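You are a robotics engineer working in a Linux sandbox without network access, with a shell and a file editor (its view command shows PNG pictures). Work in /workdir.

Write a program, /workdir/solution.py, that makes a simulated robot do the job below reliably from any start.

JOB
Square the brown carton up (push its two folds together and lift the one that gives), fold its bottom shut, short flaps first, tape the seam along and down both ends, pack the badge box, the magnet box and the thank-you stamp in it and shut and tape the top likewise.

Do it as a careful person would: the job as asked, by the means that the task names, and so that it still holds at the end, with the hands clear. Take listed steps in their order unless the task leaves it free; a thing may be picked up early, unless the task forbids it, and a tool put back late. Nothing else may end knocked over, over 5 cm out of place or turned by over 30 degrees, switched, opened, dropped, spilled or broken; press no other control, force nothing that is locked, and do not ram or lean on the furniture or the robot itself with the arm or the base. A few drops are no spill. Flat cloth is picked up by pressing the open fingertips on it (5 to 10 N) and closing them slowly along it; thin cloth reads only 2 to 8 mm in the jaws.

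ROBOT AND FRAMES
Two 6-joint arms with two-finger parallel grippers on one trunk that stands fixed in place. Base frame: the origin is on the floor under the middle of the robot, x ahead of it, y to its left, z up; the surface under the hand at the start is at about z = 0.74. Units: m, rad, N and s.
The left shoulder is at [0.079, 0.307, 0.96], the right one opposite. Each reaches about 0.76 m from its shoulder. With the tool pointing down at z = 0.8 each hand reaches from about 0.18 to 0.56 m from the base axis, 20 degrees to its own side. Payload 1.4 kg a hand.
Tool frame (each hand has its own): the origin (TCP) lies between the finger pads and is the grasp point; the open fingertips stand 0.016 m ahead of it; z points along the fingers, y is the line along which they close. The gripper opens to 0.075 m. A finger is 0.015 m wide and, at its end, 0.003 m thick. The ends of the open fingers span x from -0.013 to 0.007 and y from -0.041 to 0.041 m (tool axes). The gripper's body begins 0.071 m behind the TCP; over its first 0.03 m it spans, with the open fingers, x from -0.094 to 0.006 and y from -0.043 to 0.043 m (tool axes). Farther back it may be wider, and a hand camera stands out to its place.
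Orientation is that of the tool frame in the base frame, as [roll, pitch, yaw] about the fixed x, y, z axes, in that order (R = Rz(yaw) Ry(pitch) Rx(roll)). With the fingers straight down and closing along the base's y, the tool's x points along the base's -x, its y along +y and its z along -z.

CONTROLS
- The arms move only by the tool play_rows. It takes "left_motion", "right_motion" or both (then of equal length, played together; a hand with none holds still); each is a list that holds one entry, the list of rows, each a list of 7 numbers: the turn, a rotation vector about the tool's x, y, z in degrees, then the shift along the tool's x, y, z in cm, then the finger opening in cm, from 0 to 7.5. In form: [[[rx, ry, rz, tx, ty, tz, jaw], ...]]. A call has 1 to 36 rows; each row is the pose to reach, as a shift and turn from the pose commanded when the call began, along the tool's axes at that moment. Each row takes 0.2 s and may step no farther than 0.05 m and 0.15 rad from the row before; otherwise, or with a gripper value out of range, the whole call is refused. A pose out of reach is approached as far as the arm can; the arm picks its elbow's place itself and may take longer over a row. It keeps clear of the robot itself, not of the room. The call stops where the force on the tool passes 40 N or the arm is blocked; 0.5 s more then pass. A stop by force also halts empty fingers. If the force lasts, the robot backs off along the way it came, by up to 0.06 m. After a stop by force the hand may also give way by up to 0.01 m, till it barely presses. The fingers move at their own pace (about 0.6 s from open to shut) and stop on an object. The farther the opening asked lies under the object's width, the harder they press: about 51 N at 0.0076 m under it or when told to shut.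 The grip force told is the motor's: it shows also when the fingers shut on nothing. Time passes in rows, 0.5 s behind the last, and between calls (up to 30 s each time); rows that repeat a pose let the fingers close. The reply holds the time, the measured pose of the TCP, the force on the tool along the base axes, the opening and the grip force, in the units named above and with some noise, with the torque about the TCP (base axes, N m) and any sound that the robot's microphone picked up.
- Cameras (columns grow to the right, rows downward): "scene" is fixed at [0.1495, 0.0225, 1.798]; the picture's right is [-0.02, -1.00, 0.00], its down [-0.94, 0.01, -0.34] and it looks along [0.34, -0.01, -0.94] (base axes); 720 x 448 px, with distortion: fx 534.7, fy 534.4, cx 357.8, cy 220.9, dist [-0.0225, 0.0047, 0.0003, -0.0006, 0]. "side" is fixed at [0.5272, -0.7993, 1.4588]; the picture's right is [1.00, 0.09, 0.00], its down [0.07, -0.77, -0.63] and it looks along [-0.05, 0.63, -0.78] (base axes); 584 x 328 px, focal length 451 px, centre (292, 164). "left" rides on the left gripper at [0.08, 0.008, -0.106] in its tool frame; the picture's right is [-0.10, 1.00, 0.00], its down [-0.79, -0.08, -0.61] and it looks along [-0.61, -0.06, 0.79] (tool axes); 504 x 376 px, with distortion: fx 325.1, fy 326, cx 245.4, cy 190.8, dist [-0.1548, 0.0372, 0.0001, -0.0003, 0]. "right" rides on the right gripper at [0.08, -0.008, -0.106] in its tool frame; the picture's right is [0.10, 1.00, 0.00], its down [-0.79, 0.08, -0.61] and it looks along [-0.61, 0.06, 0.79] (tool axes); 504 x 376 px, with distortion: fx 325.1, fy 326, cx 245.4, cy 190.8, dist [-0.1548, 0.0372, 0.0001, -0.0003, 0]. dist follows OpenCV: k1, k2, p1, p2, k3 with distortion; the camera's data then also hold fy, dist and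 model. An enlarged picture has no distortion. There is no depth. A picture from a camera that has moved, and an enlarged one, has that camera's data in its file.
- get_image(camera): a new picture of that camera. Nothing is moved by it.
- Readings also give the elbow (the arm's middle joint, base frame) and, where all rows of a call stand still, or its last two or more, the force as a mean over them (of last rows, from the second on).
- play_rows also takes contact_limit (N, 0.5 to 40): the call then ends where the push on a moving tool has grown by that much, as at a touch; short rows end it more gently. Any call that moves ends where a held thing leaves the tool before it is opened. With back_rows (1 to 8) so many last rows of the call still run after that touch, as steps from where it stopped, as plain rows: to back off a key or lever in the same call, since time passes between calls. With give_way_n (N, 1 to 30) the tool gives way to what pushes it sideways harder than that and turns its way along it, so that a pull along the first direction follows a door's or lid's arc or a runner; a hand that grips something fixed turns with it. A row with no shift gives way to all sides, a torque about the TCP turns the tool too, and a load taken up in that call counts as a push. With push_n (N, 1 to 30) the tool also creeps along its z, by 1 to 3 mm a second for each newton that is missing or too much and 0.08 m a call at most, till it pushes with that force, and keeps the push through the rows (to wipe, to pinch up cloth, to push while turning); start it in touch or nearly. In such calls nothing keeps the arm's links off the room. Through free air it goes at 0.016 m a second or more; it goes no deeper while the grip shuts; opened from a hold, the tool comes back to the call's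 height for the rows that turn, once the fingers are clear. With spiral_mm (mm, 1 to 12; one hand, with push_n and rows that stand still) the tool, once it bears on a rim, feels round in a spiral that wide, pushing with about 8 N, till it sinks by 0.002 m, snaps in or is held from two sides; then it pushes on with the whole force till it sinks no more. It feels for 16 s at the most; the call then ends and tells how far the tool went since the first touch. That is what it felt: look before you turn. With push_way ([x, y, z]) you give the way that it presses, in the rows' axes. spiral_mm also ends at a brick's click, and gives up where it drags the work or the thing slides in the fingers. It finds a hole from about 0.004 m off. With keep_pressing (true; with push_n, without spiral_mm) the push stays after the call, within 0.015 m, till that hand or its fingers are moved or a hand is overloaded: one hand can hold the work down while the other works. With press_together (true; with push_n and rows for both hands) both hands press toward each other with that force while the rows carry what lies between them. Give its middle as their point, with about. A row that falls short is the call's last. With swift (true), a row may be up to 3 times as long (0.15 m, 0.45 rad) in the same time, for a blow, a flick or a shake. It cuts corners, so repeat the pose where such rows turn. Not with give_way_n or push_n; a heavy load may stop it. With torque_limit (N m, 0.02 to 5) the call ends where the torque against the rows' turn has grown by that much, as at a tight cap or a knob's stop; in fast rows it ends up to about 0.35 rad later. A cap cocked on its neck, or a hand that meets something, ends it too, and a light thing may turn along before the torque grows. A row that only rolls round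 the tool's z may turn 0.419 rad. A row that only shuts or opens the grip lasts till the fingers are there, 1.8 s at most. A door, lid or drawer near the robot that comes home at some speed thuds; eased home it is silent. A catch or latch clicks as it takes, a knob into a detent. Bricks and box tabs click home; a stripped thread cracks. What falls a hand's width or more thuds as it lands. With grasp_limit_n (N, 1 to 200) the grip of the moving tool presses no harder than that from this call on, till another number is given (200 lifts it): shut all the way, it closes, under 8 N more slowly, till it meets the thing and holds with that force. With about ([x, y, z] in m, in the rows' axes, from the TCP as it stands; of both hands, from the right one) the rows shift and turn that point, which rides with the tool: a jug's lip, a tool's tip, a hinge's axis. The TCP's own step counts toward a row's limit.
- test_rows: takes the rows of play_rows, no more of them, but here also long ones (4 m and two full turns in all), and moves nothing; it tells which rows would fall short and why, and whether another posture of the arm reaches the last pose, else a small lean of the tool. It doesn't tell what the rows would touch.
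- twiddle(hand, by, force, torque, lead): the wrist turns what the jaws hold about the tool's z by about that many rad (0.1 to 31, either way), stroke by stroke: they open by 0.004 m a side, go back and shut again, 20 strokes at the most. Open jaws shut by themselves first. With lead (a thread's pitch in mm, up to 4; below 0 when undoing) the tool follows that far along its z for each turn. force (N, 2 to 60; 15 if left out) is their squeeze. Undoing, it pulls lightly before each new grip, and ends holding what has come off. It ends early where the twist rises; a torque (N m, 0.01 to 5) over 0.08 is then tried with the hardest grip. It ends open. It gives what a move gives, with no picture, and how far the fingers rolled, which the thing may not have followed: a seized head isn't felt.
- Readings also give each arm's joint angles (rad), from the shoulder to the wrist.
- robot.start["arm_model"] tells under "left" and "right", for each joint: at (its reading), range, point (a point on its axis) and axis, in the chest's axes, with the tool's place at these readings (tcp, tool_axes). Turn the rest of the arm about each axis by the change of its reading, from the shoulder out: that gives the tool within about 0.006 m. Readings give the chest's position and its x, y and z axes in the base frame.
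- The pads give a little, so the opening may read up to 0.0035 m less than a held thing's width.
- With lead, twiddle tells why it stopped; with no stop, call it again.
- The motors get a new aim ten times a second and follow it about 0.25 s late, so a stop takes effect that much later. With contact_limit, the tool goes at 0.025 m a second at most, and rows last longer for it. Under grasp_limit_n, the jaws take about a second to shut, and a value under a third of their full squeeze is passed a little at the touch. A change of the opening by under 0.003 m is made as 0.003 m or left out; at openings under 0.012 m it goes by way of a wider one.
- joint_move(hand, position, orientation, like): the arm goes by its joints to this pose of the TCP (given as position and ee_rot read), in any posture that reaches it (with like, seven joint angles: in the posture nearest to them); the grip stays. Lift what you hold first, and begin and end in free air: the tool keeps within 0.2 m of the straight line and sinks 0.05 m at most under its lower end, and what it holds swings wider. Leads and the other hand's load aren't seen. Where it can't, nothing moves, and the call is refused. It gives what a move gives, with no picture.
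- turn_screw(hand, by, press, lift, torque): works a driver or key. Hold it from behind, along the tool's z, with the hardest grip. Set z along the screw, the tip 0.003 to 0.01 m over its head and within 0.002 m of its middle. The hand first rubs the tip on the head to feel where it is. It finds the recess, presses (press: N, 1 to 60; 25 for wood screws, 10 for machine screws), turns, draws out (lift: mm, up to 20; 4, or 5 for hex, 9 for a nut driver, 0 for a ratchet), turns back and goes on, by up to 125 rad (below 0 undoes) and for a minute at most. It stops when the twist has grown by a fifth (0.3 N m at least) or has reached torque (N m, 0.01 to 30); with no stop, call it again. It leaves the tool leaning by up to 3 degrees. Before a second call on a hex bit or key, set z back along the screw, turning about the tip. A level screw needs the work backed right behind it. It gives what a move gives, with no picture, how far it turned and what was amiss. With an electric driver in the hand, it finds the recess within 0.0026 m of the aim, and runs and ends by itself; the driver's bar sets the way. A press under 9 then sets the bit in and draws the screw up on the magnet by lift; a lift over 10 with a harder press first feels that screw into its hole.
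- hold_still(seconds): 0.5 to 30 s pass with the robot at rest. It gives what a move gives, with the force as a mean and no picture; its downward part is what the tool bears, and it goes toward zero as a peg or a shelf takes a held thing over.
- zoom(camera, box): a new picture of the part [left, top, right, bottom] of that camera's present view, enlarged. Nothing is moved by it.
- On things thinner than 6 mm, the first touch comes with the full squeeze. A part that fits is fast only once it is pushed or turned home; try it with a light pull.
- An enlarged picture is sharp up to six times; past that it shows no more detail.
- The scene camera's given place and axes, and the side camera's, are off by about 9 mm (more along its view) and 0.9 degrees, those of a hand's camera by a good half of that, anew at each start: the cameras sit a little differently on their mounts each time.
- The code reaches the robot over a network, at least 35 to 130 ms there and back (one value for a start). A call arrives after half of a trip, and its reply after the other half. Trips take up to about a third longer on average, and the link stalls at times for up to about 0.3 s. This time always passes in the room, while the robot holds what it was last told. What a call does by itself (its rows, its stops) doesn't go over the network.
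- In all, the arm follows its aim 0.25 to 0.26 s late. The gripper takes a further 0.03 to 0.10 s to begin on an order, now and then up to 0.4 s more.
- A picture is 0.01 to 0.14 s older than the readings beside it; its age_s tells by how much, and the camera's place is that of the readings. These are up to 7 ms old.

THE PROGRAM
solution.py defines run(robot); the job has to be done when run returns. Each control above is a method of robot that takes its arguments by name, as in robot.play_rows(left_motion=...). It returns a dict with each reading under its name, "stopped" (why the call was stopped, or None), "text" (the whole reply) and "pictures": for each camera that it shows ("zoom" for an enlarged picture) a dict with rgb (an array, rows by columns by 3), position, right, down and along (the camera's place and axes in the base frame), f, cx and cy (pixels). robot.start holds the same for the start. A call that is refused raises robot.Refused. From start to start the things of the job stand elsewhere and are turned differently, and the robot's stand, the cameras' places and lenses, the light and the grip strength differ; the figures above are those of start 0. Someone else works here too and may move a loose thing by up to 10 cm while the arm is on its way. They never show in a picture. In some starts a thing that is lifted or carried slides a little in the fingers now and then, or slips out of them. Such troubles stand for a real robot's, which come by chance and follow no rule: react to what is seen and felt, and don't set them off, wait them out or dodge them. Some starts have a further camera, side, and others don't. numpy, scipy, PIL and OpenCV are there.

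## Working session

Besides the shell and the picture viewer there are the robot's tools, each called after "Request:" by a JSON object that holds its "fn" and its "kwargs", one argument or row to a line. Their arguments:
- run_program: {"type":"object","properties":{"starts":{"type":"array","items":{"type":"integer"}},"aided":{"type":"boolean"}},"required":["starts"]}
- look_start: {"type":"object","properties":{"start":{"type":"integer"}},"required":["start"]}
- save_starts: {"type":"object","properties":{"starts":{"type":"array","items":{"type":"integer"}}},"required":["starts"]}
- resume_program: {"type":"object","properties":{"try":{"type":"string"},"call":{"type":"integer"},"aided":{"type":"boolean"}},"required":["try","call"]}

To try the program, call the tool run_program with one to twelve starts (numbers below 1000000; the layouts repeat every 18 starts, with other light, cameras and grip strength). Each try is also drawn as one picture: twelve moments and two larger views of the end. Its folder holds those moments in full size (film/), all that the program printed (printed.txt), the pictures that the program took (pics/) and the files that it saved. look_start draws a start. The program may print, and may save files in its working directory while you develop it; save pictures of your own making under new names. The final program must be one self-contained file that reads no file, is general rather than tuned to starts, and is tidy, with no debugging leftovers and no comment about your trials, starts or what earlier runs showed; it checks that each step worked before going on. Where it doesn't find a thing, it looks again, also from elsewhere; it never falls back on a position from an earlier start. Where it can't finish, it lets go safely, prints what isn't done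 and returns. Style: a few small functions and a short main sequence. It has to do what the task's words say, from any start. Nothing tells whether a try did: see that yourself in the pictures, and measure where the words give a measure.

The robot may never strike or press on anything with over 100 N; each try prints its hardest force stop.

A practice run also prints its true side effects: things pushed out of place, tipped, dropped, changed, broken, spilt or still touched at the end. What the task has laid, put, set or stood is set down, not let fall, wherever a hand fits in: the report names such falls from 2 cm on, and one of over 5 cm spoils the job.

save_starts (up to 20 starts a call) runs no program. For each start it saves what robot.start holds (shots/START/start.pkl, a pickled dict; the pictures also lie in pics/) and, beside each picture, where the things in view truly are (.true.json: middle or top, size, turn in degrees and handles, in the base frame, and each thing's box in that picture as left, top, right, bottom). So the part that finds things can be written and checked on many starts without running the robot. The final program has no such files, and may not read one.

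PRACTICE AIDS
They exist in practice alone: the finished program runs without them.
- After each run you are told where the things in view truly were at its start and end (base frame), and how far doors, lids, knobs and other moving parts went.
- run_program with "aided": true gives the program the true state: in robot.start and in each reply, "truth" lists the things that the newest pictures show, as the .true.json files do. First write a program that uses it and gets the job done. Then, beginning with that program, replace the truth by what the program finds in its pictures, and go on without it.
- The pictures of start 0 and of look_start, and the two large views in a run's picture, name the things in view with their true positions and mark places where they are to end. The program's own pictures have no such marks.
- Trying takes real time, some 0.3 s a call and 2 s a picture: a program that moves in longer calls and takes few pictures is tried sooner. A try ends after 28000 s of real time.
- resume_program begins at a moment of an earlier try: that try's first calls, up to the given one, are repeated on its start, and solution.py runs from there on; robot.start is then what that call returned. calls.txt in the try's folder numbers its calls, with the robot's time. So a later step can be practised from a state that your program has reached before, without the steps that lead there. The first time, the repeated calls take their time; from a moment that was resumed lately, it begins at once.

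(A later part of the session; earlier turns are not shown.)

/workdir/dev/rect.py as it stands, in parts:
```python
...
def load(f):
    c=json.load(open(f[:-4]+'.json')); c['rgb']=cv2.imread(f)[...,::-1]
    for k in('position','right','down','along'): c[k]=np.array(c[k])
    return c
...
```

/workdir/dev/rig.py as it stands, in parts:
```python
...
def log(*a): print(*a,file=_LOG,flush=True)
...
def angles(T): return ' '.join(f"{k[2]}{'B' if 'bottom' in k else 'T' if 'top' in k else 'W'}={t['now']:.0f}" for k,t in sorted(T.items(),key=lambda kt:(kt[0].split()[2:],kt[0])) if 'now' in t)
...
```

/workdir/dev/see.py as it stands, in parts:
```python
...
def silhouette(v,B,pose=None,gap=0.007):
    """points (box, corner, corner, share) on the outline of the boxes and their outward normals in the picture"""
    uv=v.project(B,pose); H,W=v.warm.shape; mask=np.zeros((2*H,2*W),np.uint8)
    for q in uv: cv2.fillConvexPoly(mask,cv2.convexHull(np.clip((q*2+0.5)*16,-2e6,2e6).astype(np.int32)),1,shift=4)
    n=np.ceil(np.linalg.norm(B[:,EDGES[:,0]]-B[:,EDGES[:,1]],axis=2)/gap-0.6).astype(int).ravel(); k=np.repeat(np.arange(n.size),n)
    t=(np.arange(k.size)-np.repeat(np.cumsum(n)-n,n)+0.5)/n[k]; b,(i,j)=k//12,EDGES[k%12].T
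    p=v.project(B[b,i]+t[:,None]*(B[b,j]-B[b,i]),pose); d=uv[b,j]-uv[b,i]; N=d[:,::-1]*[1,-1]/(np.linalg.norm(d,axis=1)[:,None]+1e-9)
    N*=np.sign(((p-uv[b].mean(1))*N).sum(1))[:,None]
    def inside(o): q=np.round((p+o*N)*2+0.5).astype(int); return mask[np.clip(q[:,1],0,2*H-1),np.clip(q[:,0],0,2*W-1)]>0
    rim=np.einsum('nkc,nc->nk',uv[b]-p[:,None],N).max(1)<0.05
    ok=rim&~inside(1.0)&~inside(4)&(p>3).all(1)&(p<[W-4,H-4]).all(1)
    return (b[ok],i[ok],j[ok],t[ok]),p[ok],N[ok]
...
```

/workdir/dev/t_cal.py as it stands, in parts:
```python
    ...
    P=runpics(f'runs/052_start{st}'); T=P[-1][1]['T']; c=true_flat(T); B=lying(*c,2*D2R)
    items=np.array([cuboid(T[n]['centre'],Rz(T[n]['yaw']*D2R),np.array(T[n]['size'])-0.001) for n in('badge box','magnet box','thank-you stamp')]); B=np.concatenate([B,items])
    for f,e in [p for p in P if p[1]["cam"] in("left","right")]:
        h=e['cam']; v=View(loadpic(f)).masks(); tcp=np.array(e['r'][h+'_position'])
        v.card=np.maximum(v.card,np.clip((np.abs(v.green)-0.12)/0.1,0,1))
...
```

```bash
mkdir -p /workdir/src; cd /workdir; cat > src/1_base.py <<'E'
"""Squares up a flat carton, folds and tapes its bottom, turns it over, packs it, and folds and tapes its top."""
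from collections import namedtuple

import cv2
import numpy as np
from scipy.spatial.transform import Rotation

X, Y, Z = np.eye(3)
ZERO = np.zeros(3)
DEG = np.pi / 180
TABLE = 0.74


class Trouble(Exception):
    """A step did not go as planned."""


def check(condition, trouble):
    if not condition:
        raise Trouble(trouble)


# ---- geometry

def turn(vector):
    return cv2.Rodrigues(np.asarray(vector, float))[0]


def turn_of(R):
    return cv2.Rodrigues(R)[0].ravel()


def norm(vector):
    return float(np.linalg.norm(vector))


def unit(vector):
    return np.asarray(vector, float) / norm(vector)


def cross(a, b):
    return np.array([a[1] * b[2] - a[2] * b[1], a[2] * b[0] - a[0] * b[2], a[0] * b[1] - a[1] * b[0]])


def heading(yaw):
    return np.array([np.cos(yaw), np.sin(yaw), 0])


def wrap(angle, period=2 * np.pi):
    return (angle + period / 2) % period - period / 2


def frame(z, y):
    """The tool orientation that points along z and closes as nearly as it can along y."""
    z = unit(z)
    y = unit(y - z * (y @ z))
    return np.column_stack([cross(y, z), y, z])


def lean(towards, degrees):
    """Straight down, tipped towards a level direction."""
    return unit(towards) * np.sin(degrees * DEG) - Z * np.cos(degrees * DEG)


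def between(a, b, share):
    return a[0] + (b[0] - a[0]) * share, a[1] @ turn(turn_of(a[1].T @ b[1]) * share)


# ---- the arms

Aim = namedtuple('Aim', 'p R jaw wrench', defaults=(None, np.zeros(6)))
TIP = np.array([0, 0, 0.016])
HAND_OUTLINE = np.array([[0.1, 0, -0.106], [-0.094, 0.043, -0.071], [-0.094, -0.043, -0.071], [0.006, 0.043, -0.071],
                         [0.006, -0.043, -0.071], [-0.044, 0.04, -0.166], [-0.044, -0.04, -0.166]])
JOINT_LOW = np.array([-2.583, -1.536, 0.035, -1.536, 0.035, -2.059])
JOINT_HIGH = np.array([3.019, 2.059, 3.054, 1.536, 3.107, 2.059])
JOINT_STIFFNESS = np.array([80, 80, 80, 10, 10, 10])
JOINT_FRICTION = np.radians([0.3, 1.3, 1.0, 1.2, 0.95, 0.85])
JOINT_FLEX = np.radians([0.03, 0.05, 0.1, 0.35, 0.6, 1.3])
# How far an arm may differ from its readings: joint zeros, joint flex, shoulder place and turn, camera place and turn.
ARM_DOUBT = np.r_[np.radians([0.7, 1, 1, 3, 1.2, 2]), 0.5 * JOINT_FLEX, [0.008] * 3, [0.007] * 3, [0.004] * 3,
                  [0.006] * 3]
WRIST = np.array([0.044, 0, 0.1663])
FLANGE = turn(-90 * DEG * X)
UPPER_ARM, FOREARM, ELBOW_BEND = 0.264, np.hypot(0.06, 0.245), np.arctan2(0.06, 0.245)


def touch(point, R, force=ZERO, jaw=None, tip=TIP):
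    """The aim that brings the tool's point tip to point and pushes with force there."""
    lever = R @ tip
    return Aim(point - lever, R, jaw, np.r_[force, cross(lever, force)])


class Arm:
    """One arm: its kinematics, how it truly deviates from them, and what it was last told."""

    def __init__(self, name, side):
        self.name, self.side = name, side
        self.mirror = np.diag([1.0, -side, 1.0])
        self.shoulder = np.array([0.06, 0.3 * side, 0.96])
        self.error = np.zeros(len(ARM_DOUBT))
        self.weight, self.weight_at = 0.0, ZERO
        self.lead = np.zeros(6)
        self.read = self.sent = self.aim = self.gap = None

    def chain(self, q):
        """The ideal tool pose at these joint angles, with the joints' places and axes."""
        R = turn(q[0] * Z)
        places, axes = [ZERO, 0.02 * R[:, 0]], [Z] + [R[:, 1]] * 3
        for angle, link in zip(q[1:4], ([0, 0, UPPER_ARM], [-0.06, 0, 0.245], [0, 0, 0.074])):
            R = R @ turn(angle * Y)
            places.append(places[-1] + R @ link)
        axes.append(R[:, 0])
        R = R @ turn(q[4] * X)
        axes.append(R[:, 1])
        R = self.mirror @ R @ turn(q[5] * Y) @ FLANGE @ self.mirror
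        places = np.array(places + places[-1:]) @ self.mirror + self.shoulder
        return places[-1] + R @ WRIST, R, places, -self.side * np.array(axes) @ self.mirror

    def solve(self, p, R):
        """The ideal joint angles for a tool pose, and how far the arm is from being stretched out."""
        w = self.mirror @ (p - R @ WRIST - self.shoulder)
        q1 = np.arctan2(w[1], w[0])
        M = turn(-q1 * Z) @ self.mirror @ R @ self.mirror
        q5, pitch = np.arccos(np.clip(M[1, 2], -1, 1)), (np.arctan2(M[0, 2], M[2, 2]) + 1) % (2 * np.pi) - 1
        M = (turn(pitch * Y) @ turn(q5 * X)).T @ M @ FLANGE.T
        out, up = np.hypot(w[0], w[1]) - 0.02 - 0.074 * np.sin(pitch), w[2] - 0.074 * np.cos(pitch)
        bend = np.arccos(np.clip((out ** 2 + up ** 2 - UPPER_ARM ** 2 - FOREARM ** 2) / (2 * UPPER_ARM * FOREARM), -1, 1))
        q2 = np.arctan2(out, up) - np.arctan2(FOREARM * np.sin(bend), UPPER_ARM + FOREARM * np.cos(bend))
        q3 = bend + ELBOW_BEND
        q = np.array([q1, q2, q3, pitch - q2 - q3, q5, np.arctan2(M[0, 2], M[0, 0])])
        return q, UPPER_ARM + FOREARM - np.hypot(out, up)

    def torques(self, q, wrench):
        """Joint torques from the arm's own weight, and those that carry its load and push with wrench."""
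        p, R, places, axes = self.chain(q)
        centres = np.array([ZERO, (places[1] + places[2]) / 2, (places[2] + places[3]) / 2, (places[3] + places[4]) / 2,
                            places[4] + 0.02 * R[:, 2], p + R @ [-0.03, 0, -0.09]])
        weights = 9.81 * np.array([[0], [1.2], [1.0], [0.45], [0.4], [0.7]])
        levers = np.cumsum((weights * centres)[::-1], 0)[::-1] - np.cumsum(weights[::-1], 0)[::-1] * places
        force = wrench[:3] + self.weight * Z
        moment = wrench[3:] + cross(R @ self.weight_at, self.weight * Z)
        return (axes * np.cross(levers, -Z)).sum(1), (axes * (np.cross(p - places, force) + moment)).sum(1)

    def slack(self, q, wrench, error):
        """How far the links stand from the motors' angles."""
        own, work = self.torques(q, wrench)
        return error[:6] + (JOINT_FLEX + error[6:12]) * (own - work)

    def actual(self, q, wrench, error):
        """The true tool pose at these motor angles."""
        p, R = self.chain(q + self.slack(q, wrench, error))[:2]
        tilt = turn(error[15:18])
        return self.shoulder + error[12:15] + tilt @ (p - self.shoulder), tilt @ R

    def motors(self, aim):
        """The motor angles that truly reach an aim, and the room left to the arm's limits."""
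        tilt = turn(-self.error[15:18])
        q, reach = self.solve(self.shoulder + tilt @ (aim.p - self.shoulder - self.error[12:15]), tilt @ aim.R)
        q = q - self.slack(q, aim.wrench, self.error)
        return q, min((q - JOINT_LOW).min(), (JOINT_HIGH - q).min(), 20 * reach)

    def ease(self, aims):
        """How comfortably these aims can be reached, clear of the table and the robot's platform."""
        points = np.concatenate([aim.p + HAND_OUTLINE @ aim.R.T for aim in aims])
        clear = np.minimum(points[:, 2] - TABLE - 0.01, np.maximum(points[:, 0] - 0.18, points[:, 2] - 0.87)).min()
        return min(5 * clear, *(self.motors(aim)[1] for aim in aims))

    def easiest(self, plans, enough=0.15):
        """The first of these lists of aims that is easy enough, or else the easiest."""
        best, best_ease = None, -np.inf
        for plan in plans:
            ease = self.ease(plan)
            if ease > best_ease:
                best, best_ease = plan, ease
            if ease >= enough:
                break
        check(best_ease > -0.03, f'a place is out of the {self.name} hand\'s reach')
        return best

    def pose(self):
        return self.actual(self.read, self.aim.wrench, self.error)

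    def point(self, tip=TIP):
        p, R = self.pose()
        return p + R @ tip

    def command(self, q, wrench):
        """The pose to ask for, so that the soft, sticky joints come to q and push with wrench."""
        q = q + self.lead + self.torques(q, wrench)[1] / JOINT_STIFFNESS
        return self.chain(np.clip(q, JOINT_LOW + 0.005, JOINT_HIGH - 0.005))[:2]

    def rows_to(self, aim, step, swing):
        joints = np.abs(self.motors(aim)[0] - self.motors(self.aim)[0]).max()
        angle = norm(turn_of(self.aim.R.T @ aim.R))
        return int(np.ceil(max(norm(aim.p - self.aim.p) / step, angle / swing, joints / 0.2)))

    def track(self, aim, count, by_joints):
        """The rows that lead to an aim, each a little ahead of the joints' friction."""
        start, aim = self.aim, aim._replace(jaw=self.aim.jaw if aim.jaw is None else aim.jaw)
        first = previous = self.motors(start)[0]
        last, rows = self.motors(aim)[0], []
        for share in np.arange(1, count + 1) / count:
            wrench = start.wrench + (aim.wrench - start.wrench) * share
            q, room = self.motors(Aim(*between(start, aim, share), None, wrench))
            if by_joints or room < -0.05 or np.abs(q - previous).max() > 0.6:
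                q = first + (last - first) * share
            self.lead = np.clip(self.lead + 6 * (q - previous), np.minimum(self.lead, -JOINT_FRICTION),
                                np.maximum(self.lead, JOINT_FRICTION))
            rows.append((*self.command(q, wrench), aim.jaw))
            previous = q
        self.aim = aim
        return rows

    def nudge(self):
        """Rows that take out what the joints' friction has left of the way to the aim."""
        q = self.motors(self.aim)[0]
        miss = q - self.read
        pull = self.lead + miss
        lead = np.where((pull * miss > 0) & (np.abs(pull) > 0.7 * JOINT_FRICTION), pull,
                        0.9 * JOINT_FRICTION * np.sign(miss))
        self.lead = np.where(np.abs(miss) > 0.12 * JOINT_FRICTION, lead, self.lead)
        return [(*self.command(q, self.aim.wrench), self.aim.jaw)] * 2

    def forget_aim(self):
        """Takes the place where the arm stands as its aim."""
        self.sent, self.lead = self.chain(self.read)[:2], np.zeros(6)
        self.aim = Aim(*self.actual(self.read, np.zeros(6), self.error), self.aim.jaw if self.aim else self.gap)


class Rig:
    """The robot's two arms and its cameras, and what is known of the things on the table."""

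    def __init__(self, robot):
        self.robot = robot
        self.left, self.right = self.arms = Arm('left', 1), Arm('right', -1)
        self.scene_error = np.zeros(6)
        self.table_colour, self.heard, self.places = {}, [], {}
        self.scene = View(robot.start['pictures']['scene'])
        self.take_in(robot.start)
        for arm in self.arms:
            arm.forget_aim()

    def take_in(self, reply):
        for arm in self.arms:
            R = Rotation.from_euler('xyz', reply[arm.name + '_ee_rot']).as_matrix()
            joints = np.array(reply[arm.name + '_joint angles'])[[0, 1, 3, 4, 5, 6]]
            solved = arm.solve(np.array(reply[arm.name + '_position']), R)[0]
            arm.read = solved if np.abs(solved - joints).max() < 0.003 else joints
            arm.gap = reply[arm.name + '_finger_gap']
        self.heard.append(str(reply.get('heard', '')))

    def send(self, plan, **options):
        """Plays rows of (position, orientation, jaw) for each arm in plan."""
        rows, last = {arm: [] for arm in plan}, {arm: arm.sent for arm in plan}
        for goals in zip(*plan.values()):
            count = 1 + int(max(max(norm(goal[0] - last[arm][0]) / 0.048, norm(turn_of(last[arm][1].T @ goal[1])) / 0.145)
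                                for arm, goal in zip(plan, goals)))
            for arm, goal in zip(plan, goals):
                rows[arm] += [(*between(last[arm], goal, (i + 1) / count), goal[2]) for i in range(count)]
                last[arm] = goal
        total = len(next(iter(rows.values())))
        for part in np.array_split(np.arange(total), -(-total // 36)):
            motions = {}
            for arm in plan:
                p0, R0 = arm.sent
                motions[arm.name + '_motion'] = [[
                    np.r_[turn_of(R0.T @ R) / DEG, 100 * R0.T @ (p - p0), np.clip(100 * jaw, 0, 7.5)].tolist()
                    for p, R, jaw in rows[arm][part[0]:part[-1] + 1]]]
                arm.sent = rows[arm][part[-1]][:2]
            reply = self.robot.play_rows(**motions, **options)
            self.take_in(reply)
            stop = reply['stopped'] or next((key for key in reply if 'out of reach' in key), None)
            if stop:
                for arm in plan:
                    arm.forget_aim()
                raise Trouble(stop)

    def move(self, legs, step=0.03, swing=0.1, rows=1, hold=1, by_joints=False):
        """Moves through legs, each a dict that gives some arms their next aim."""
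        plan = {arm: [] for leg in legs for arm in leg}
        for leg in legs:
            count = max(rows, *(arm.rows_to(aim, step, swing) for arm, aim in leg.items()))
            for arm in plan:
                plan[arm] += arm.track(leg.get(arm, arm.aim), count, by_joints)
        self.send({arm: rows + rows[-1:] * hold for arm, rows in plan.items()})

    def go(self, arm, *aims, **pace):
        self.move([{arm: aim} for aim in aims], **pace)

    def travel(self, *legs, hold=0):
        self.move(legs, step=0.045, swing=0.14, hold=hold, by_joints=True)

    def shift(self, shifts, **pace):
        """Moves arms by so much from their aims, pushing no more."""
        self.move([{arm: Aim(arm.aim.p + by, arm.aim.R) for arm, by in shifts.items()}], **{'hold': 0, **pace})

    def grip(self, arms, jaw, rows=3, **options):
        for arm in arms:
            arm.aim = arm.aim._replace(jaw=jaw)
        self.send({arm: [(*arm.sent, jaw)] * rows for arm in arms}, **options)

    def settle(self, arms, tolerance=0.002):
        for _ in range(2):
            plan = {arm: arm.nudge() for arm in arms if norm(arm.pose()[0] - arm.aim.p) > tolerance}
            if plan:
                self.send(plan)

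    def rest(self, arms=None, jaw=None):
        """Brings hands up and aside, out of the scene camera's way."""
        legs = [{}, {}]
        for arm in arms or self.arms:
            home = Aim(np.array([0.28, 0.38 * arm.side, 1.06]), frame(lean(X, 25), Y), jaw)
            if norm(arm.aim.p - home.p) > 0.01 or jaw is not None:
                legs[1][arm] = home
        if legs[1]:
            self.travel(legs[1])

    def look(self, arm):
        """A picture from a hand's camera."""
        view = View(self.robot.get_image(camera=arm.name)['pictures'][arm.name], self.table_colour.get(arm.name))
        self.table_colour[arm.name] = view.table
        view.ride_on(arm)
        return view

    def overview(self, point=None, size=0.5):
        """A picture from the scene camera, enlarged around point if one is given."""
        if point is None:
            picture = self.robot.get_image(camera='scene')['pictures']['scene']
        else:
            middle, half = self.scene.project(point), self.scene.K[0, 0] * size / 2 / norm(point - self.scene.p)
            box = np.clip([middle - half, middle + half], 0, self.scene.warm.shape[::-1]).ravel()
            picture = self.robot.zoom(camera='scene', box=[int(edge) for edge in box])['pictures']['zoom']
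        view = View(picture, self.scene.table)
        view.p, view.R = view.placed(self.scene_error)
        return view

E
cat > src/2_see.py <<'E'

# ---- seeing

CORNERS = np.array([[i, j, k] for i in (-1, 1) for j in (-1, 1) for k in (-1, 1)]) / 2
EDGES = np.array([(a, a | b) for a in range(8) for b in (1, 2, 4) if not a & b])
SCENE_DOUBT = np.r_[[0.01] * 3, [0.012] * 3]


def ramp(value, low, high):
    return np.clip((value - low) / (high - low), 0, 1).astype(np.float32)


class View:
    """A picture without distortion, its camera's pose, and its colours relative to the table's."""

    def __init__(self, picture, table=None):
        self.K = np.array([[picture['f'], 0, picture['cx']], [0, picture.get('fy', picture['f']), picture['cy']],
                           [0, 0, 1]])
        rgb = np.ascontiguousarray(picture['rgb'])
        if picture.get('dist') is not None:
            rgb = cv2.undistort(rgb, self.K, np.array(picture['dist'], float))
        u, _, v = np.linalg.svd(np.column_stack([picture['right'], picture['down'], picture['along']]))
        self.p, self.R = self.given = np.array(picture['position'], float), u @ v
        self.arm = None
        image = cv2.GaussianBlur(rgb.astype(np.float32), (0, 0), 0.8) + 4
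        self.light = image.mean(2)
        warm = np.log(image[..., 0] / image[..., 2])
        green = np.log(image[..., 1] / np.sqrt(image[..., 0] * image[..., 2]))
        if table is None:
            plain = (self.light > 50) & (np.abs(green) < 0.1) & (warm > -0.6)
            plain &= warm < np.percentile(warm[plain], 3) + 0.09
            table = np.median(warm[plain]), np.median(green[plain])
        self.table, self.warm, self.green = table, warm - table[0], green - table[1]

    def mask(self, colour):
        """How well each pixel fits a colour, from 0 to 1."""
        warm, green = self.warm, self.green
        if colour == 'table':
            return ramp(warm, 0.15, 0.09) * ramp(warm, -0.25, -0.15) * ramp(np.abs(green), 0.11, 0.08)
        if colour == 'brown':
            return ramp(warm, 0.5, 0.65) * ramp(np.abs(green), 0.25, 0.18)
        if colour == 'pink':
            return ramp(green, -0.12, -0.22)
        if colour == 'teal':
            return ramp(green, 0.1, 0.2) * ramp(warm, 0.1, -0.1)
        return np.maximum(self.mask('brown'), self.mask('teal'))

    def ride_on(self, arm):
        p, R = arm.chain(arm.read)[:2]
        self.arm, self.q, self.wrench = arm, arm.read, arm.aim.wrench
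        self.mount = R.T @ (self.given[0] - p), R.T @ self.given[1]
        self.p, self.R = self.placed(arm.error)

    def placed(self, error):
        """The camera's true pose if the scene camera, or the arm it rides on, has this error."""
        if self.arm is None:
            return self.given[0] + error[:3], turn(error[3:]) @ self.given[1]
        p, R = self.arm.actual(self.q, self.wrench, error)
        return p + R @ (self.mount[0] + error[18:21]), R @ turn(error[21:]) @ self.mount[1]

    def project(self, points, pose=None):
        p, R = pose or (self.p, self.R)
        ahead = (points - p) @ R
        return ahead[..., :2] / np.maximum(ahead[..., 2:], 0.01) * self.K[[0, 1], [0, 1]] + self.K[:2, 2]


def sample(image, pixels):
    pixels = pixels.astype(np.float32)
    return cv2.remap(image, pixels[..., 0], pixels[..., 1], cv2.INTER_LINEAR, borderValue=0)


def cuboid(centre, R, size):
    return centre + (CORNERS * size) @ R.T


def paint(shape, corners):
    """A mask of the boxes whose corners lie at these pixels."""
    mask = np.zeros(shape, np.uint8)
    for box in corners:
        cv2.fillConvexPoly(mask, cv2.convexHull(np.clip(box * 16, -2e6, 2e6).astype(np.int32)), 1, shift=4)
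    return mask


def search(view, shape, colour, near, span, yaws, cell=0.003):
    """Slides the outline of shape(x, y, yaw) over a top view; returns the best score (2 at most) and its x, y, yaw."""
    boxes = shape(near[0], near[1], 0)
    level = (boxes[..., 2].max() + TABLE) / 2
    half = int((np.linalg.norm(boxes[..., :2] - near[:2], axis=2).max() + boxes[..., 2].max() - TABLE) / cell) + 6
    steps = np.arange(-half - int(span / cell), half + int(span / cell) + 1) * cell
    grid = np.dstack([*np.meshgrid(near[0] + steps, near[1] + steps), np.full((len(steps),) * 2, level)])
    pixels = view.project(grid)
    thing, table = sample(view.mask(colour), pixels), sample(view.mask('table'), pixels)
    best = -np.inf, None
    for yaw in yaws:
        rays = shape(near[0], near[1], yaw) - view.p
        flat = view.p[:2] + rays[..., :2] * (level - view.p[2]) / rays[..., 2:]
        inside = paint((2 * half + 1,) * 2, (flat - near[:2]) / cell + half)
        ring = cv2.dilate(inside, np.ones((9, 9), np.uint8)) - inside
        template = (inside / inside.sum() - ring / ring.sum()).astype(np.float32)
        _, score, _, at = cv2.minMaxLoc(cv2.matchTemplate(thing - table, template, cv2.TM_CCORR))
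        if score > best[0]:
            best = score, np.r_[near[:2] + steps[np.array(at) + half], yaw]
    return best


def outline(view, boxes, pose, gap):
    """Points on the boxes' outline in the picture: which they are, their pixels and their outward normals."""
    corners = view.project(boxes, pose)
    height, width = view.warm.shape
    covered = paint((2 * height, 2 * width), 2 * corners + 0.5)
    counts = np.ceil(np.linalg.norm(boxes[:, EDGES[:, 0]] - boxes[:, EDGES[:, 1]], axis=2) / gap - 0.6).astype(int).ravel()
    edge = np.repeat(np.arange(counts.size), counts)
    share = (np.arange(edge.size) - np.repeat(np.cumsum(counts) - counts, counts) + 0.5) / counts[edge]
    box, (start, end) = edge // 12, EDGES[edge % 12].T
    pixels = view.project(on_edges(boxes, box, start, end, share), pose)
    normals = (corners[box, end] - corners[box, start])[:, ::-1] * [1, -1]
    normals /= np.linalg.norm(normals, axis=1)[:, None] + 1e-9
    normals *= np.sign(((pixels - corners[box].mean(1)) * normals).sum(1))[:, None]
    keep = np.einsum('nkc,nc->nk', corners[box] - pixels[:, None], normals).max(1) < 0.05
    keep &= (pixels > 3).all(1) & (pixels < [width - 4, height - 4]).all(1)
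    for distance in (1, 4):
        beyond = np.round(2 * (pixels + distance * normals) + 0.5).astype(int)
        keep &= covered[np.clip(beyond[:, 1], 0, 2 * height - 1), np.clip(beyond[:, 0], 0, 2 * width - 1)] == 0
    return [part[keep] for part in (box, start, end, share)], pixels[keep], normals[keep]


def on_edges(boxes, box, start, end, share):
    return boxes[box, start] + share[:, None] * (boxes[box, end] - boxes[box, start])


def find_edges(thing, table, pixels, normals, reach):
    """Where the thing gives way to bare table, along each normal; and whether it does."""
    steps = np.arange(-int(reach) - 4, int(reach) + 5.0)
    inner, outer = (sample(mask, pixels[:, None] + steps[:, None] * normals[:, None]) for mask in (thing, table))
    score = np.minimum(inner[:, :-8] + inner[:, 1:-7] + inner[:, 2:-6], outer[:, 6:-2] + outer[:, 7:-1] + outer[:, 8:]) / 3
    best, each = np.argmax(score - 0.15 * np.abs(steps[4:-4]) / reach, 1), np.arange(len(pixels))
    offsets = steps[4:-4][best] + (inner - outer)[each[:, None], best[:, None] + np.arange(9)].sum(1) / 2
    return pixels + offsets[:, None] * normals, score[each, best] > 0.55


Fit = namedtuple('Fit', 'x doubt seen matched')


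def fit(views, shape, colour, guess, doubt, reaches=(0.02, 0.012, 0.006, 0.004, 0.003), poses=None, gap=0.007):
    """Fits the boxes shape(*x) to the outline in the views; poses(x), if given, moves the cameras too."""
    guess, doubt = np.array(guess, float), np.array(doubt, float)
    poses = poses or (lambda x: [(view.p, view.R) for view in views])
    masks, x = [(view.mask(colour), view.mask('table')) for view in views], guess
    for reach in reaches:
        boxes, edges, total = shape(*x), [], 0
        for view, mask, pose in zip(views, masks, poses(x)):
            scale = norm(boxes.mean((0, 1)) - pose[0]) / view.K[0, 0]
            which, pixels, normals = outline(view, boxes, pose, gap)
            found, good = find_edges(*mask, pixels, normals, max(3, reach / scale)) if len(pixels) else (pixels, [])
            edges.append(([part[good] for part in which], found[good], scale * normals[good]))
            total += len(pixels)

        def misses(x):
            boxes = shape(*x)
            return np.concatenate([((view.project(on_edges(boxes, *which), pose) - found) * normals).sum(1)
                                   for view, pose, (which, found, normals) in zip(views, poses(x), edges)])

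        miss, change = misses(x), np.zeros(len(x))
        slopes = np.column_stack([(misses(x + 1e-3 * step) - miss) / 1e-3 for step in np.diag(doubt)])
        for spread in np.geomspace(reach, reach / 4, 5):
            weights = 1 / (1 + ((miss + slopes @ change) / spread) ** 2) ** 2 / max(reach / 3, 0.002) ** 2
            certainty = slopes.T @ (weights[:, None] * slopes) + np.eye(len(x))
            change = np.linalg.solve(certainty, -slopes.T @ (weights * miss) - (x - guess) / doubt)
        x = x + change * doubt
    good = int((np.abs(miss + slopes @ change) < 0.002).sum())
    return Fit(x, doubt * np.sqrt(np.diag(np.linalg.inv(certainty))), good / max(total, 1), good / max(len(miss), 1))


# ---- the shapes of the things

LENGTH, WIDTH, FLAP, CARD = 0.22, 0.15, 0.075, 0.0035
LONG_WALL, SHORT_WALL = 0.101, 0.094
STRAIGHT = (0, 0, 0, 0)
FLAT = 2 * DEG
Item = namedtuple('Item', 'name colour size')
MAGNET = Item('magnet box', 'teal', (0.085, 0.045, 0.035))
BADGE = Item('badge box', 'pink', (0.075, 0.05, 0.03))
STAMP = Item('thank-you stamp', 'brown', (0.06, 0.04, 0.025))
ITEMS = MAGNET, BADGE, STAMP


def carton(centre, R, corner=90 * DEG, lower=STRAIGHT, upper=STRAIGHT):
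    """Walls and flaps as boxes. R's columns run along, across and up it; flaps go by walls +x, -x, +y, -y."""
    across, boxes = heading(corner), []
    walls = ((LENGTH / 2 * X, across, cross(across, Z), WIDTH, SHORT_WALL),
             (-LENGTH / 2 * X, across, cross(Z, across), WIDTH, SHORT_WALL),
             (WIDTH / 2 * across, X, Y, LENGTH, LONG_WALL), (-WIDTH / 2 * across, X, -Y, LENGTH, LONG_WALL))
    for (middle, along, out, width, height), *folds in zip(walls, lower, upper):
        middle = middle + CARD / 2 * out
        boxes.append(cuboid(middle, np.column_stack([along, out, Z]), (width, CARD, height)))
        for end, fold in zip((-Z, Z), folds):
            flap = end * np.cos(fold) - out * np.sin(fold)
            boxes.append(cuboid(middle + end * height / 2 + 0.038 * flap,
                                np.column_stack([along, cross(flap, along), flap]), (width - 0.007, CARD, FLAP)))
    return centre + np.array(boxes) @ R.T


def lying_carton(x, y, yaw, corner=FLAT, *_):
    """The carton on its long wall; yaw points from its bottom to its top."""
    up = heading(yaw)
    centre = np.array([x, y, TABLE + CARD + WIDTH / 2 * np.sin(corner)])
    return carton(centre, np.column_stack([cross(up, Z), Z, up]), corner)


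def item_shape(item):
    return lambda x, y, yaw: cuboid([x, y, TABLE + item.size[2] / 2], turn(yaw * Z), item.size)[None]

E
cat > dev/off2.py <<'E'
import glob,os,json,pickle,sys,time
for f in sorted(glob.glob('/workdir/src/[0-8]_*.py')): exec(compile(open(f).read(),f,'exec'))
np.set_printoptions(precision=3,suppress=True,linewidth=200)
def loadpic(f):
    c=json.load(open(f[:-4]+'.json')); c['rgb']=np.ascontiguousarray(cv2.imread(f)[...,::-1]); return c
def mkview(f,table=None):
    c=loadpic(f); v=View(c,table); v.rgb=cv2.undistort(c['rgb'],v.K,np.array(c['dist'],float)) if c.get('dist') else c['rgb']; return v
def draw(v,B,pose=None,scale=1,full=False,col=(255,0,0),im=None):
    im=cv2.resize(v.rgb,None,fx=scale,fy=scale) if im is None else im
    if B is None: return im
    if full:
        for b in v.project(B,pose):
            for i,j in EDGES: cv2.line(im,*[tuple(np.clip(np.round((b[k]+0.5)*scale-0.5),-9999,9999).astype(int).tolist()) for k in(i,j)],col,1)
    else:
        for q in outline(v,B,pose,0.005)[1]: cv2.circle(im,tuple(np.round((q+0.5)*scale-0.5).astype(int).tolist()),1,col,-1)
    return im
def sheet(ims,cols,w,out='/workdir/v/m.png',ar=0.72):
    h=int(w*ar); S=np.zeros((h*((len(ims)+cols-1)//cols),w*cols,3),np.uint8)
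    for i,im in enumerate(ims):
        k=min(w/im.shape[1],h/im.shape[0]); im=cv2.resize(im,None,fx=k,fy=k,interpolation=cv2.INTER_AREA)[:h,:w]; S[i//cols*h:i//cols*h+im.shape[0],i%cols*w:i%cols*w+im.shape[1]]=im
    cv2.imwrite(out,S[...,::-1])
def true_flat(T):
    P=[];Q=[]
    for k,q in(('c',(-0.075,0)),('c back wall',(0.075,0)),('c left wall',(-0.11,0)),('c back top flap',(0.075,0.0888)),('c back bottom flap',(0.075,-0.0888)),('c front top flap',(-0.075,0.0888)),('c front bottom flap',(-0.075,-0.0888)),('c left top flap',(-0.11,0.085)),('c left bottom flap',(-0.11,-0.085))):
        if k in T: P.append(T[k]['centre'][:2]); Q.append((q[1],-q[0]))
    P=np.array(P);Q=np.array(Q); zp=(P-P.mean(0))@[1,1j]; zq=(Q-Q.mean(0))@[1,1j]; yaw=np.angle((zp*zq.conj()).sum())
    return np.array((*(P.mean(0)-turn(yaw*Z)[:2,:2]@Q.mean(0)),yaw))
LAY=pickle.load(open('/workdir/dev/lay.pkl','rb'))
E
cat > /tmp/a.py <<'E'
exec(open('dev/off2.py').read())
for s in range(18):
    v=mkview(f'shots/{s}/pics/000_scene.png'); t=time.time(); sc,x=search(v,lying_carton,'brown',np.array([0.4,-0.1]),0.35,np.arange(-90,90,6)*DEG,0.005)
    F=fit([v],lying_carton,'brown',x,[.02,.02,.1]); T=LAY[s]; tf=true_flat(T)
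    line=f"{s} sc{sc:.2f} {np.round(tf*[1000,1000,1/DEG])} d{np.round((F.x-tf)*[1000,1000,1/DEG])} seen{F.seen:.2f} m{F.matched:.2f} t{time.time()-t:.1f}"
    for it in ITEMS:
        sc,x=search(v,item_shape(it),it.colour,np.array([0.45,0.1]),0.4,np.arange(-90,90,15)*DEG); F=fit([v],item_shape(it),it.colour,x,[.01,.01,.2],(0.008,0.005,0.003),gap=0.004)
        line+=f" | {sc:.2f} {np.round((F.x[:2]-T[it.name]['centre'][:2])*1000)} {wrap(F.x[2]/DEG-T[it.name]['yaw'],180):.0f} {F.seen:.2f}"
    print(line)
r=pickle.load(open('shots/1/start.pkl','rb'))
class Rb: start=r
g=Rig(Rb)
for a in g.arms: print(a.read,np.array(r[a.name+'_joint angles']),a.chain(a.read)[0]-r[a.name+'_position'],a.motors(a.aim),a.torques(a.read,np.zeros(6)))
E
python3 /tmp/a.py
```

```text
0 sc1.44 [ 446. -282.   -1.] d[14. 25.  1.] seen0.68 m0.86 t0.0 | 1.33 [12. 25.] 1 0.62 | 1.31 [11. 22.] -3 0.49 | 1.55 [12. 24.] -3 0.82
1 sc1.21 [ 357. -202.    1.] d[-3. 25. -0.] seen0.59 m0.95 t0.0 | 0.70 [ 194. -138.] -15 0.00 | 0.94 [-6. 24.] -0 0.38 | 1.55 [-2. 24.] 1 0.81
2 sc1.23 [ 362. -136.   -2.] d[-4. 18.  0.] seen0.61 m0.97 t0.0 | 1.41 [-5. 17.] -1 1.00 | 1.38 [-6. 16.] -5 0.51 | 0.99 [-4. 17.] 3 0.50
3 sc1.10 [ 403. -271.    3.] d[3. 9. 0.] seen0.55 m0.85 t0.0 | 1.46 [3. 9.] -3 0.70 | 1.22 [3. 7.] -4 0.47 | 1.60 [3. 8.] 0 0.85
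4 sc1.71 [ 415. -116.   18.] d[ 2. 10. -1.] seen0.92 m0.98 t0.0 | 0.72 [190. -31.] -13 0.00 | 1.26 [2. 5.] -1 0.50 | 0.94 [-117. -270.] 23 0.47
5 sc1.42 [ 396. -296.  -27.] d[14.  9.  0.] seen0.59 m0.74 t0.0 | 1.30 [11.  9.] 3 0.70 | 1.20 [10.  8.] -1 0.49 | 1.61 [14.  9.] -0 0.94
6 sc1.52 [ 388. -286.   -4.] d[-22.  11.  -1.] seen0.64 m0.85 t0.0 | 1.45 [-16.  10.] -4 0.71 | 1.36 [-16.  14.] -5 0.46 | 1.55 [-16.   9.] -2 0.81
7 sc1.36 [ 485. -156.  -18.] d[ 5. 28.  0.] seen0.59 m0.75 t0.0 | 1.29 [ 8. 23.] 0 0.99 | 1.38 [ 5. 24.] -1 0.67 | 1.47 [ 6. 22.] -0 0.42
8 sc1.22 [ 416. -121.   15.] d[ 4.  1. -0.] seen0.72 m0.94 t0.0 | 0.98 [ 4. -1.] -1 0.53 | 0.67 [-101.  -87.] -14 0.00 | 1.08 [  86. -375.] -56 0.40
9 sc1.29 [ 321. -197.   10.] d[16. -1.  0.] seen0.51 m0.74 t0.0 | 1.39 [16. -5.] -1 0.90 | 1.39 [17. -5.] 1 0.86 | 1.49 [15. -6.] 6 0.48
10 sc1.31 [394. -15.  25.] d[-1. 14.  0.] seen0.69 m0.95 t0.0 | 1.10 [-1. 11.] 1 0.60 | 1.32 [-3. 10.] 0 0.58 | 1.61 [-3. 13.] 2 0.79
11 sc0.88 [ 307. -198.    3.] d[ 2. -5. -0.] seen0.33 m0.58 t0.0 | 0.79 [-151.  -23.] 50 0.00 | 1.20 [ -0. -10.] 0 0.57 | 1.44 [ 5. -5.] -5 0.55
12 sc1.65 [ 446. -217.   15.] d[ 9. -6.  0.] seen0.74 m0.81 t0.0 | 1.43 [ 6. -8.] 1 0.66 | 1.28 [ 7. -8.] 2 0.68 | 1.46 [ 7. -6.] 2 0.55
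13 sc1.87 [ 507. -163.   -5.] d[  9. -13.   0.] seen0.89 m0.90 t0.0 | 1.30 [  8. -14.] 0 0.77 | 1.22 [  9. -15.] 3 0.63 | 1.51 [  8. -13.] -1 0.76
14 sc1.27 [ 428. -277.  -22.] d[ 10. -17.   1.] seen0.60 m0.83 t0.0 | 1.37 [  4. -16.] -2 0.72 | 1.30 [  7. -18.] 5 0.50 | 1.53 [  5. -13.] -1 0.84
15 sc0.93 [ 338. -129.    6.] d[ 3. -9.  1.] seen0.35 m0.61 t0.0 | 0.86 [-1. -6.] -0 0.39 | 0.93 [ -4. -10.] 3 0.41 | 1.48 [-0. -5.] -2 0.66
16 sc1.59 [ 368. -333.   -2.] d[14.  7. -1.] seen0.73 m0.86 t0.0 | 1.34 [21.  5.] -2 0.95 | 1.42 [18.  5.] -3 0.72 | 1.53 [20.  7.] -2 0.82
17 sc1.45 [ 355. -224.   79.] d[ 12. -23.  -0.] seen0.50 m0.72 t0.0 | 0.80 [  7. -24.] -1 0.49 | 0.93 [  7. -18.] -1 0.33 | 1.39 [  9. -20.] 0 0.63
[0.795 0.34  1.358 1.428 1.551 0.779] [0.796 0.34  0.    1.358 1.429 1.552 0.778] [-0.  0.  0.] (array([0.795, 0.34 , 1.358, 1.428, 1.551, 0.779]), np.float64(0.10781927198581931)) (array([ 0.   ,  7.717,  4.996, -0.045,  0.079, -0.002]), array([0., 0., 0., 0., 0., 0.]))
[0.255 0.201 1.721 1.209 1.56  0.245] [0.255 0.199 0.    1.723 1.208 1.56  0.246] [ 0. -0.  0.] (array([0.255, 0.201, 1.721, 1.209, 1.56 , 0.245]), np.float64(0.32729337109299084)) (array([ 0.   ,  6.597,  4.965, -0.076,  0.03 , -0.001]), array([0., 0., 0., 0., 0., 0.]))
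```

```bash
cd /workdir; sed -i 's/joints).max() < 0.003/joints).max() < 0.006/' src/1_base.py; cat > src/3_look.py <<'E'

# ---- finding things, and finding out how the arms and cameras are off

CAMERA = np.array([0.08, 0, -0.106])
GAZE = frame([-0.42, 0, 0.91], Y)
MIDDLE = np.array([0.4, -0.1, TABLE])


def gaze(target, eye, roll):
    """The aim that has the hand's camera at eye and target in its picture, above the fingers."""
    towards = unit(target - eye)
    R = turn(roll * DEG * towards) @ frame(towards, cross(Z, towards + 0.3 * X)) @ GAZE.T
    return Aim(eye - R @ CAMERA, R)


def survey_aims(arm, target, count=8):
    """Safe poses that show target, as different from each other as the joints allow."""
    random, aims, joints = np.random.default_rng(0), [], []
    for _ in range(1500):
        eye = np.array([random.uniform(0.15, 0.45), arm.side * random.uniform(-0.15, 0.35), random.uniform(0.95, 1.15)])
        aim = gaze(target, eye, random.uniform(-150, 150))
        hand = aim.p + np.vstack([HAND_OUTLINE, TIP]) @ aim.R.T
        if hand[:, 0].max() < 0.5 and hand[:, 2].min() > 0.87 and (arm.side * hand[:, 1]).min() > -0.17 \
                and aim.p[0] > 0.22 and norm((aim.p - arm.shoulder)[:2]) > 0.2 and arm.ease([aim]) > 0.1:
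            aims.append(aim)
            joints.append(arm.motors(aim)[0] * [1, 1, 1, 1, 2, 1])
    joints = np.array(joints)
    distances = np.array([norm(aim.p - target) for aim in aims])
    chosen = [int(np.argmin(distances))]
    while len(chosen) < count:
        apart = np.linalg.norm(joints[:, None] - joints[chosen], axis=2).min(1)
        chosen.append(int(np.argmax(apart / distances)))
    return [aims[i] for i in sorted(chosen, key=lambda i: joints[i][5])]

E
cat > /tmp/a.py <<'E'
exec(open('dev/off2.py').read())
r=pickle.load(open('shots/1/start.pkl','rb'))
class Rb: start=r
g=Rig(Rb)
def info(arm,aim,c):
    v=View(r['pictures'][arm.name]); g.take_in(r); v.ride_on(arm); v.q=arm.motors(aim)[0]; B=lying_carton(*c); pose=v.placed(arm.error)
    which,px,N=outline(v,B,pose,0.007); ok=px[:,1]<290; P=on_edges(B,*which)[ok]; N=N[ok]; sc=norm(B.mean((0,1))-pose[0])/v.K[0,0]
    f=lambda e:(v.project(P,v.placed(e))*N).sum(1)*sc; f0=f(arm.error)
    J=np.column_stack([(f(d*1e-3)-f0)/1e-3 for d in np.diag(ARM_DOUBT)])/0.002
    return J.T@J,ok.sum()
def quality(arm,A):
    C=np.linalg.inv(A+np.eye(24)); out=[]; s=arm.side
    for p,z,y in(((.385,-.075+.19*s,.755),lean(-s*Y,15),Y),((.355,-.06+.05*s,.95),lean(X*.8-s*Y*.5,40),Y),((.3,.3*s,.76),-Z,Y),((.36,-.06,.8),-Z,Y),((.42,-.06+.11*s,.95),lean(-s*Y,30),X*s)):
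        q=arm.motors(Aim(np.array(p),frame(z,y)))[0]; f=lambda e:arm.actual(q,np.zeros(6),e); p0,R0=f(arm.error)
        J=np.column_stack([np.r_[f(d*1e-3)[0]-p0,turn_of(f(d*1e-3)[1]@R0.T)]/1e-3 for d in np.diag(ARM_DOUBT)]); S=J@C@J.T
        out.append((np.sqrt(np.trace(S[:3,:3]))*1000,np.sqrt(np.trace(S[3:,3:]))/DEG))
    return np.array(out)
for c in((0.36,-0.2,0),(0.39,-0.02,0.4),(0.37,-0.33,0),(0.5,-0.16,0)):
    for arm in g.arms:
        line=f'{c} {arm.name[0]}'
        for n in(5,7,9):
            A=survey_aims(arm,np.array([*c[:2],TABLE]),n); I=[info(arm,a,c) for a in A]; Q=quality(arm,sum(i[0] for i in I))
            line+=f' | n{n} {np.round(Q[:,0],1)} {Q[:,1].mean():.2f}'
        print(line,[int(i[1]) for i in I])
print(np.round([np.r_[a.p,arm.motors(a)[0]] for a in A],2))
E
time python3 /tmp/a.py
```

```text
(0.36, -0.2, 0) l | n5 [2.7 2.1 3.7 1.8 2.2] 0.66 | n7 [2.4 1.8 3.2 1.5 1.9] 0.64 | n9 [1.4 1.2 1.7 1.1 1.3] 0.54 [138, 116, 180, 123, 134, 138, 157, 142, 85]
(0.36, -0.2, 0) r | n5 [1.8 2.3 1.9 2.2 2.3] 0.65 | n7 [1.6 1.8 1.6 1.8 1.8] 0.61 | n9 [1.4 1.6 1.4 1.5 1.6] 0.59 [102, 135, 97, 118, 87, 115, 82, 112, 84]
(0.39, -0.02, 0.4) l | n5 [2.  2.2 3.1 2.  2.2] 0.69 | n7 [1.6 1.8 2.4 1.6 1.7] 0.62 | n9 [1.4 1.5 2.  1.4 1.5] 0.57 [135, 113, 100, 116, 85, 112, 127, 97, 97]
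(0.39, -0.02, 0.4) r | n5 [2.8 2.4 3.1 1.7 2.5] 0.63 | n7 [1.6 1.6 1.8 1.2 1.6] 0.57 | n9 [1.4 1.3 1.4 1.  1.3] 0.55 [102, 133, 137, 85, 150, 104, 97, 119, 95]
(0.37, -0.33, 0) l | n5 [2.8 2.1 3.7 1.9 2.2] 0.60 | n7 [1.7 1.3 2.3 1.2 1.4] 0.53 | n9 [1.5 1.1 1.9 1.1 1.2] 0.51 [153, 156, 196, 190, 158, 142, 126, 200, 168]
(0.37, -0.33, 0) r | n5 [1.5 2.1 1.6 2.3 2.1] 0.60 | n7 [1.3 1.8 1.4 2.  1.9] 0.57 | n9 [1.2 1.5 1.2 1.7 1.5] 0.55 [125, 78, 138, 113, 116, 98, 90, 101, 131]
(0.5, -0.16, 0) l | n5 [2.  1.9 2.6 1.7 1.8] 0.58 | n7 [1.4 1.3 1.8 1.2 1.3] 0.53 | n9 [1.2 1.1 1.6 1.1 1.1] 0.51 [144, 129, 123, 133, 175, 118, 192, 150, 196]
(0.5, -0.16, 0) r | n5 [1.7 2.1 1.9 2.1 2. ] 0.65 | n7 [1.4 1.6 1.6 1.5 1.4] 0.58 | n9 [1.1 1.2 1.3 1.  1.1] 0.54 [166, 113, 125, 158, 125, 92, 117, 114, 124]
[[ 0.41 -0.    0.94  1.06  0.77  1.28  1.34  2.51 -1.94]
 [ 0.43 -0.15  0.91  0.67  0.24  2.07  0.46  2.09 -1.83]
 [ 0.32 -0.12  0.92  1.12  0.37  2.08  0.77  2.59 -0.68]
 [ 0.37 -0.25  0.9   0.13 -0.03  2.18  0.55  1.38 -0.43]
 [ 0.42 -0.13  0.91  0.66  0.69  1.23  1.25  2.05 -0.2 ]
 [ 0.44 -0.24  0.89 -0.24  0.49  1.87  0.67  0.78  0.98]
 [ 0.42 -0.13  0.89  0.35  0.21  2.03  0.48  1.64  1.53]
 [ 0.34 -0.2   0.91 -0.05 -0.32  2.82 -0.16  1.07  1.76]
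 [ 0.44 -0.04  0.9   0.67  0.77  1.05  1.35  1.99  1.96]]
real	0m13.416s
user	0m13.504s
sys	0m0.215s
```

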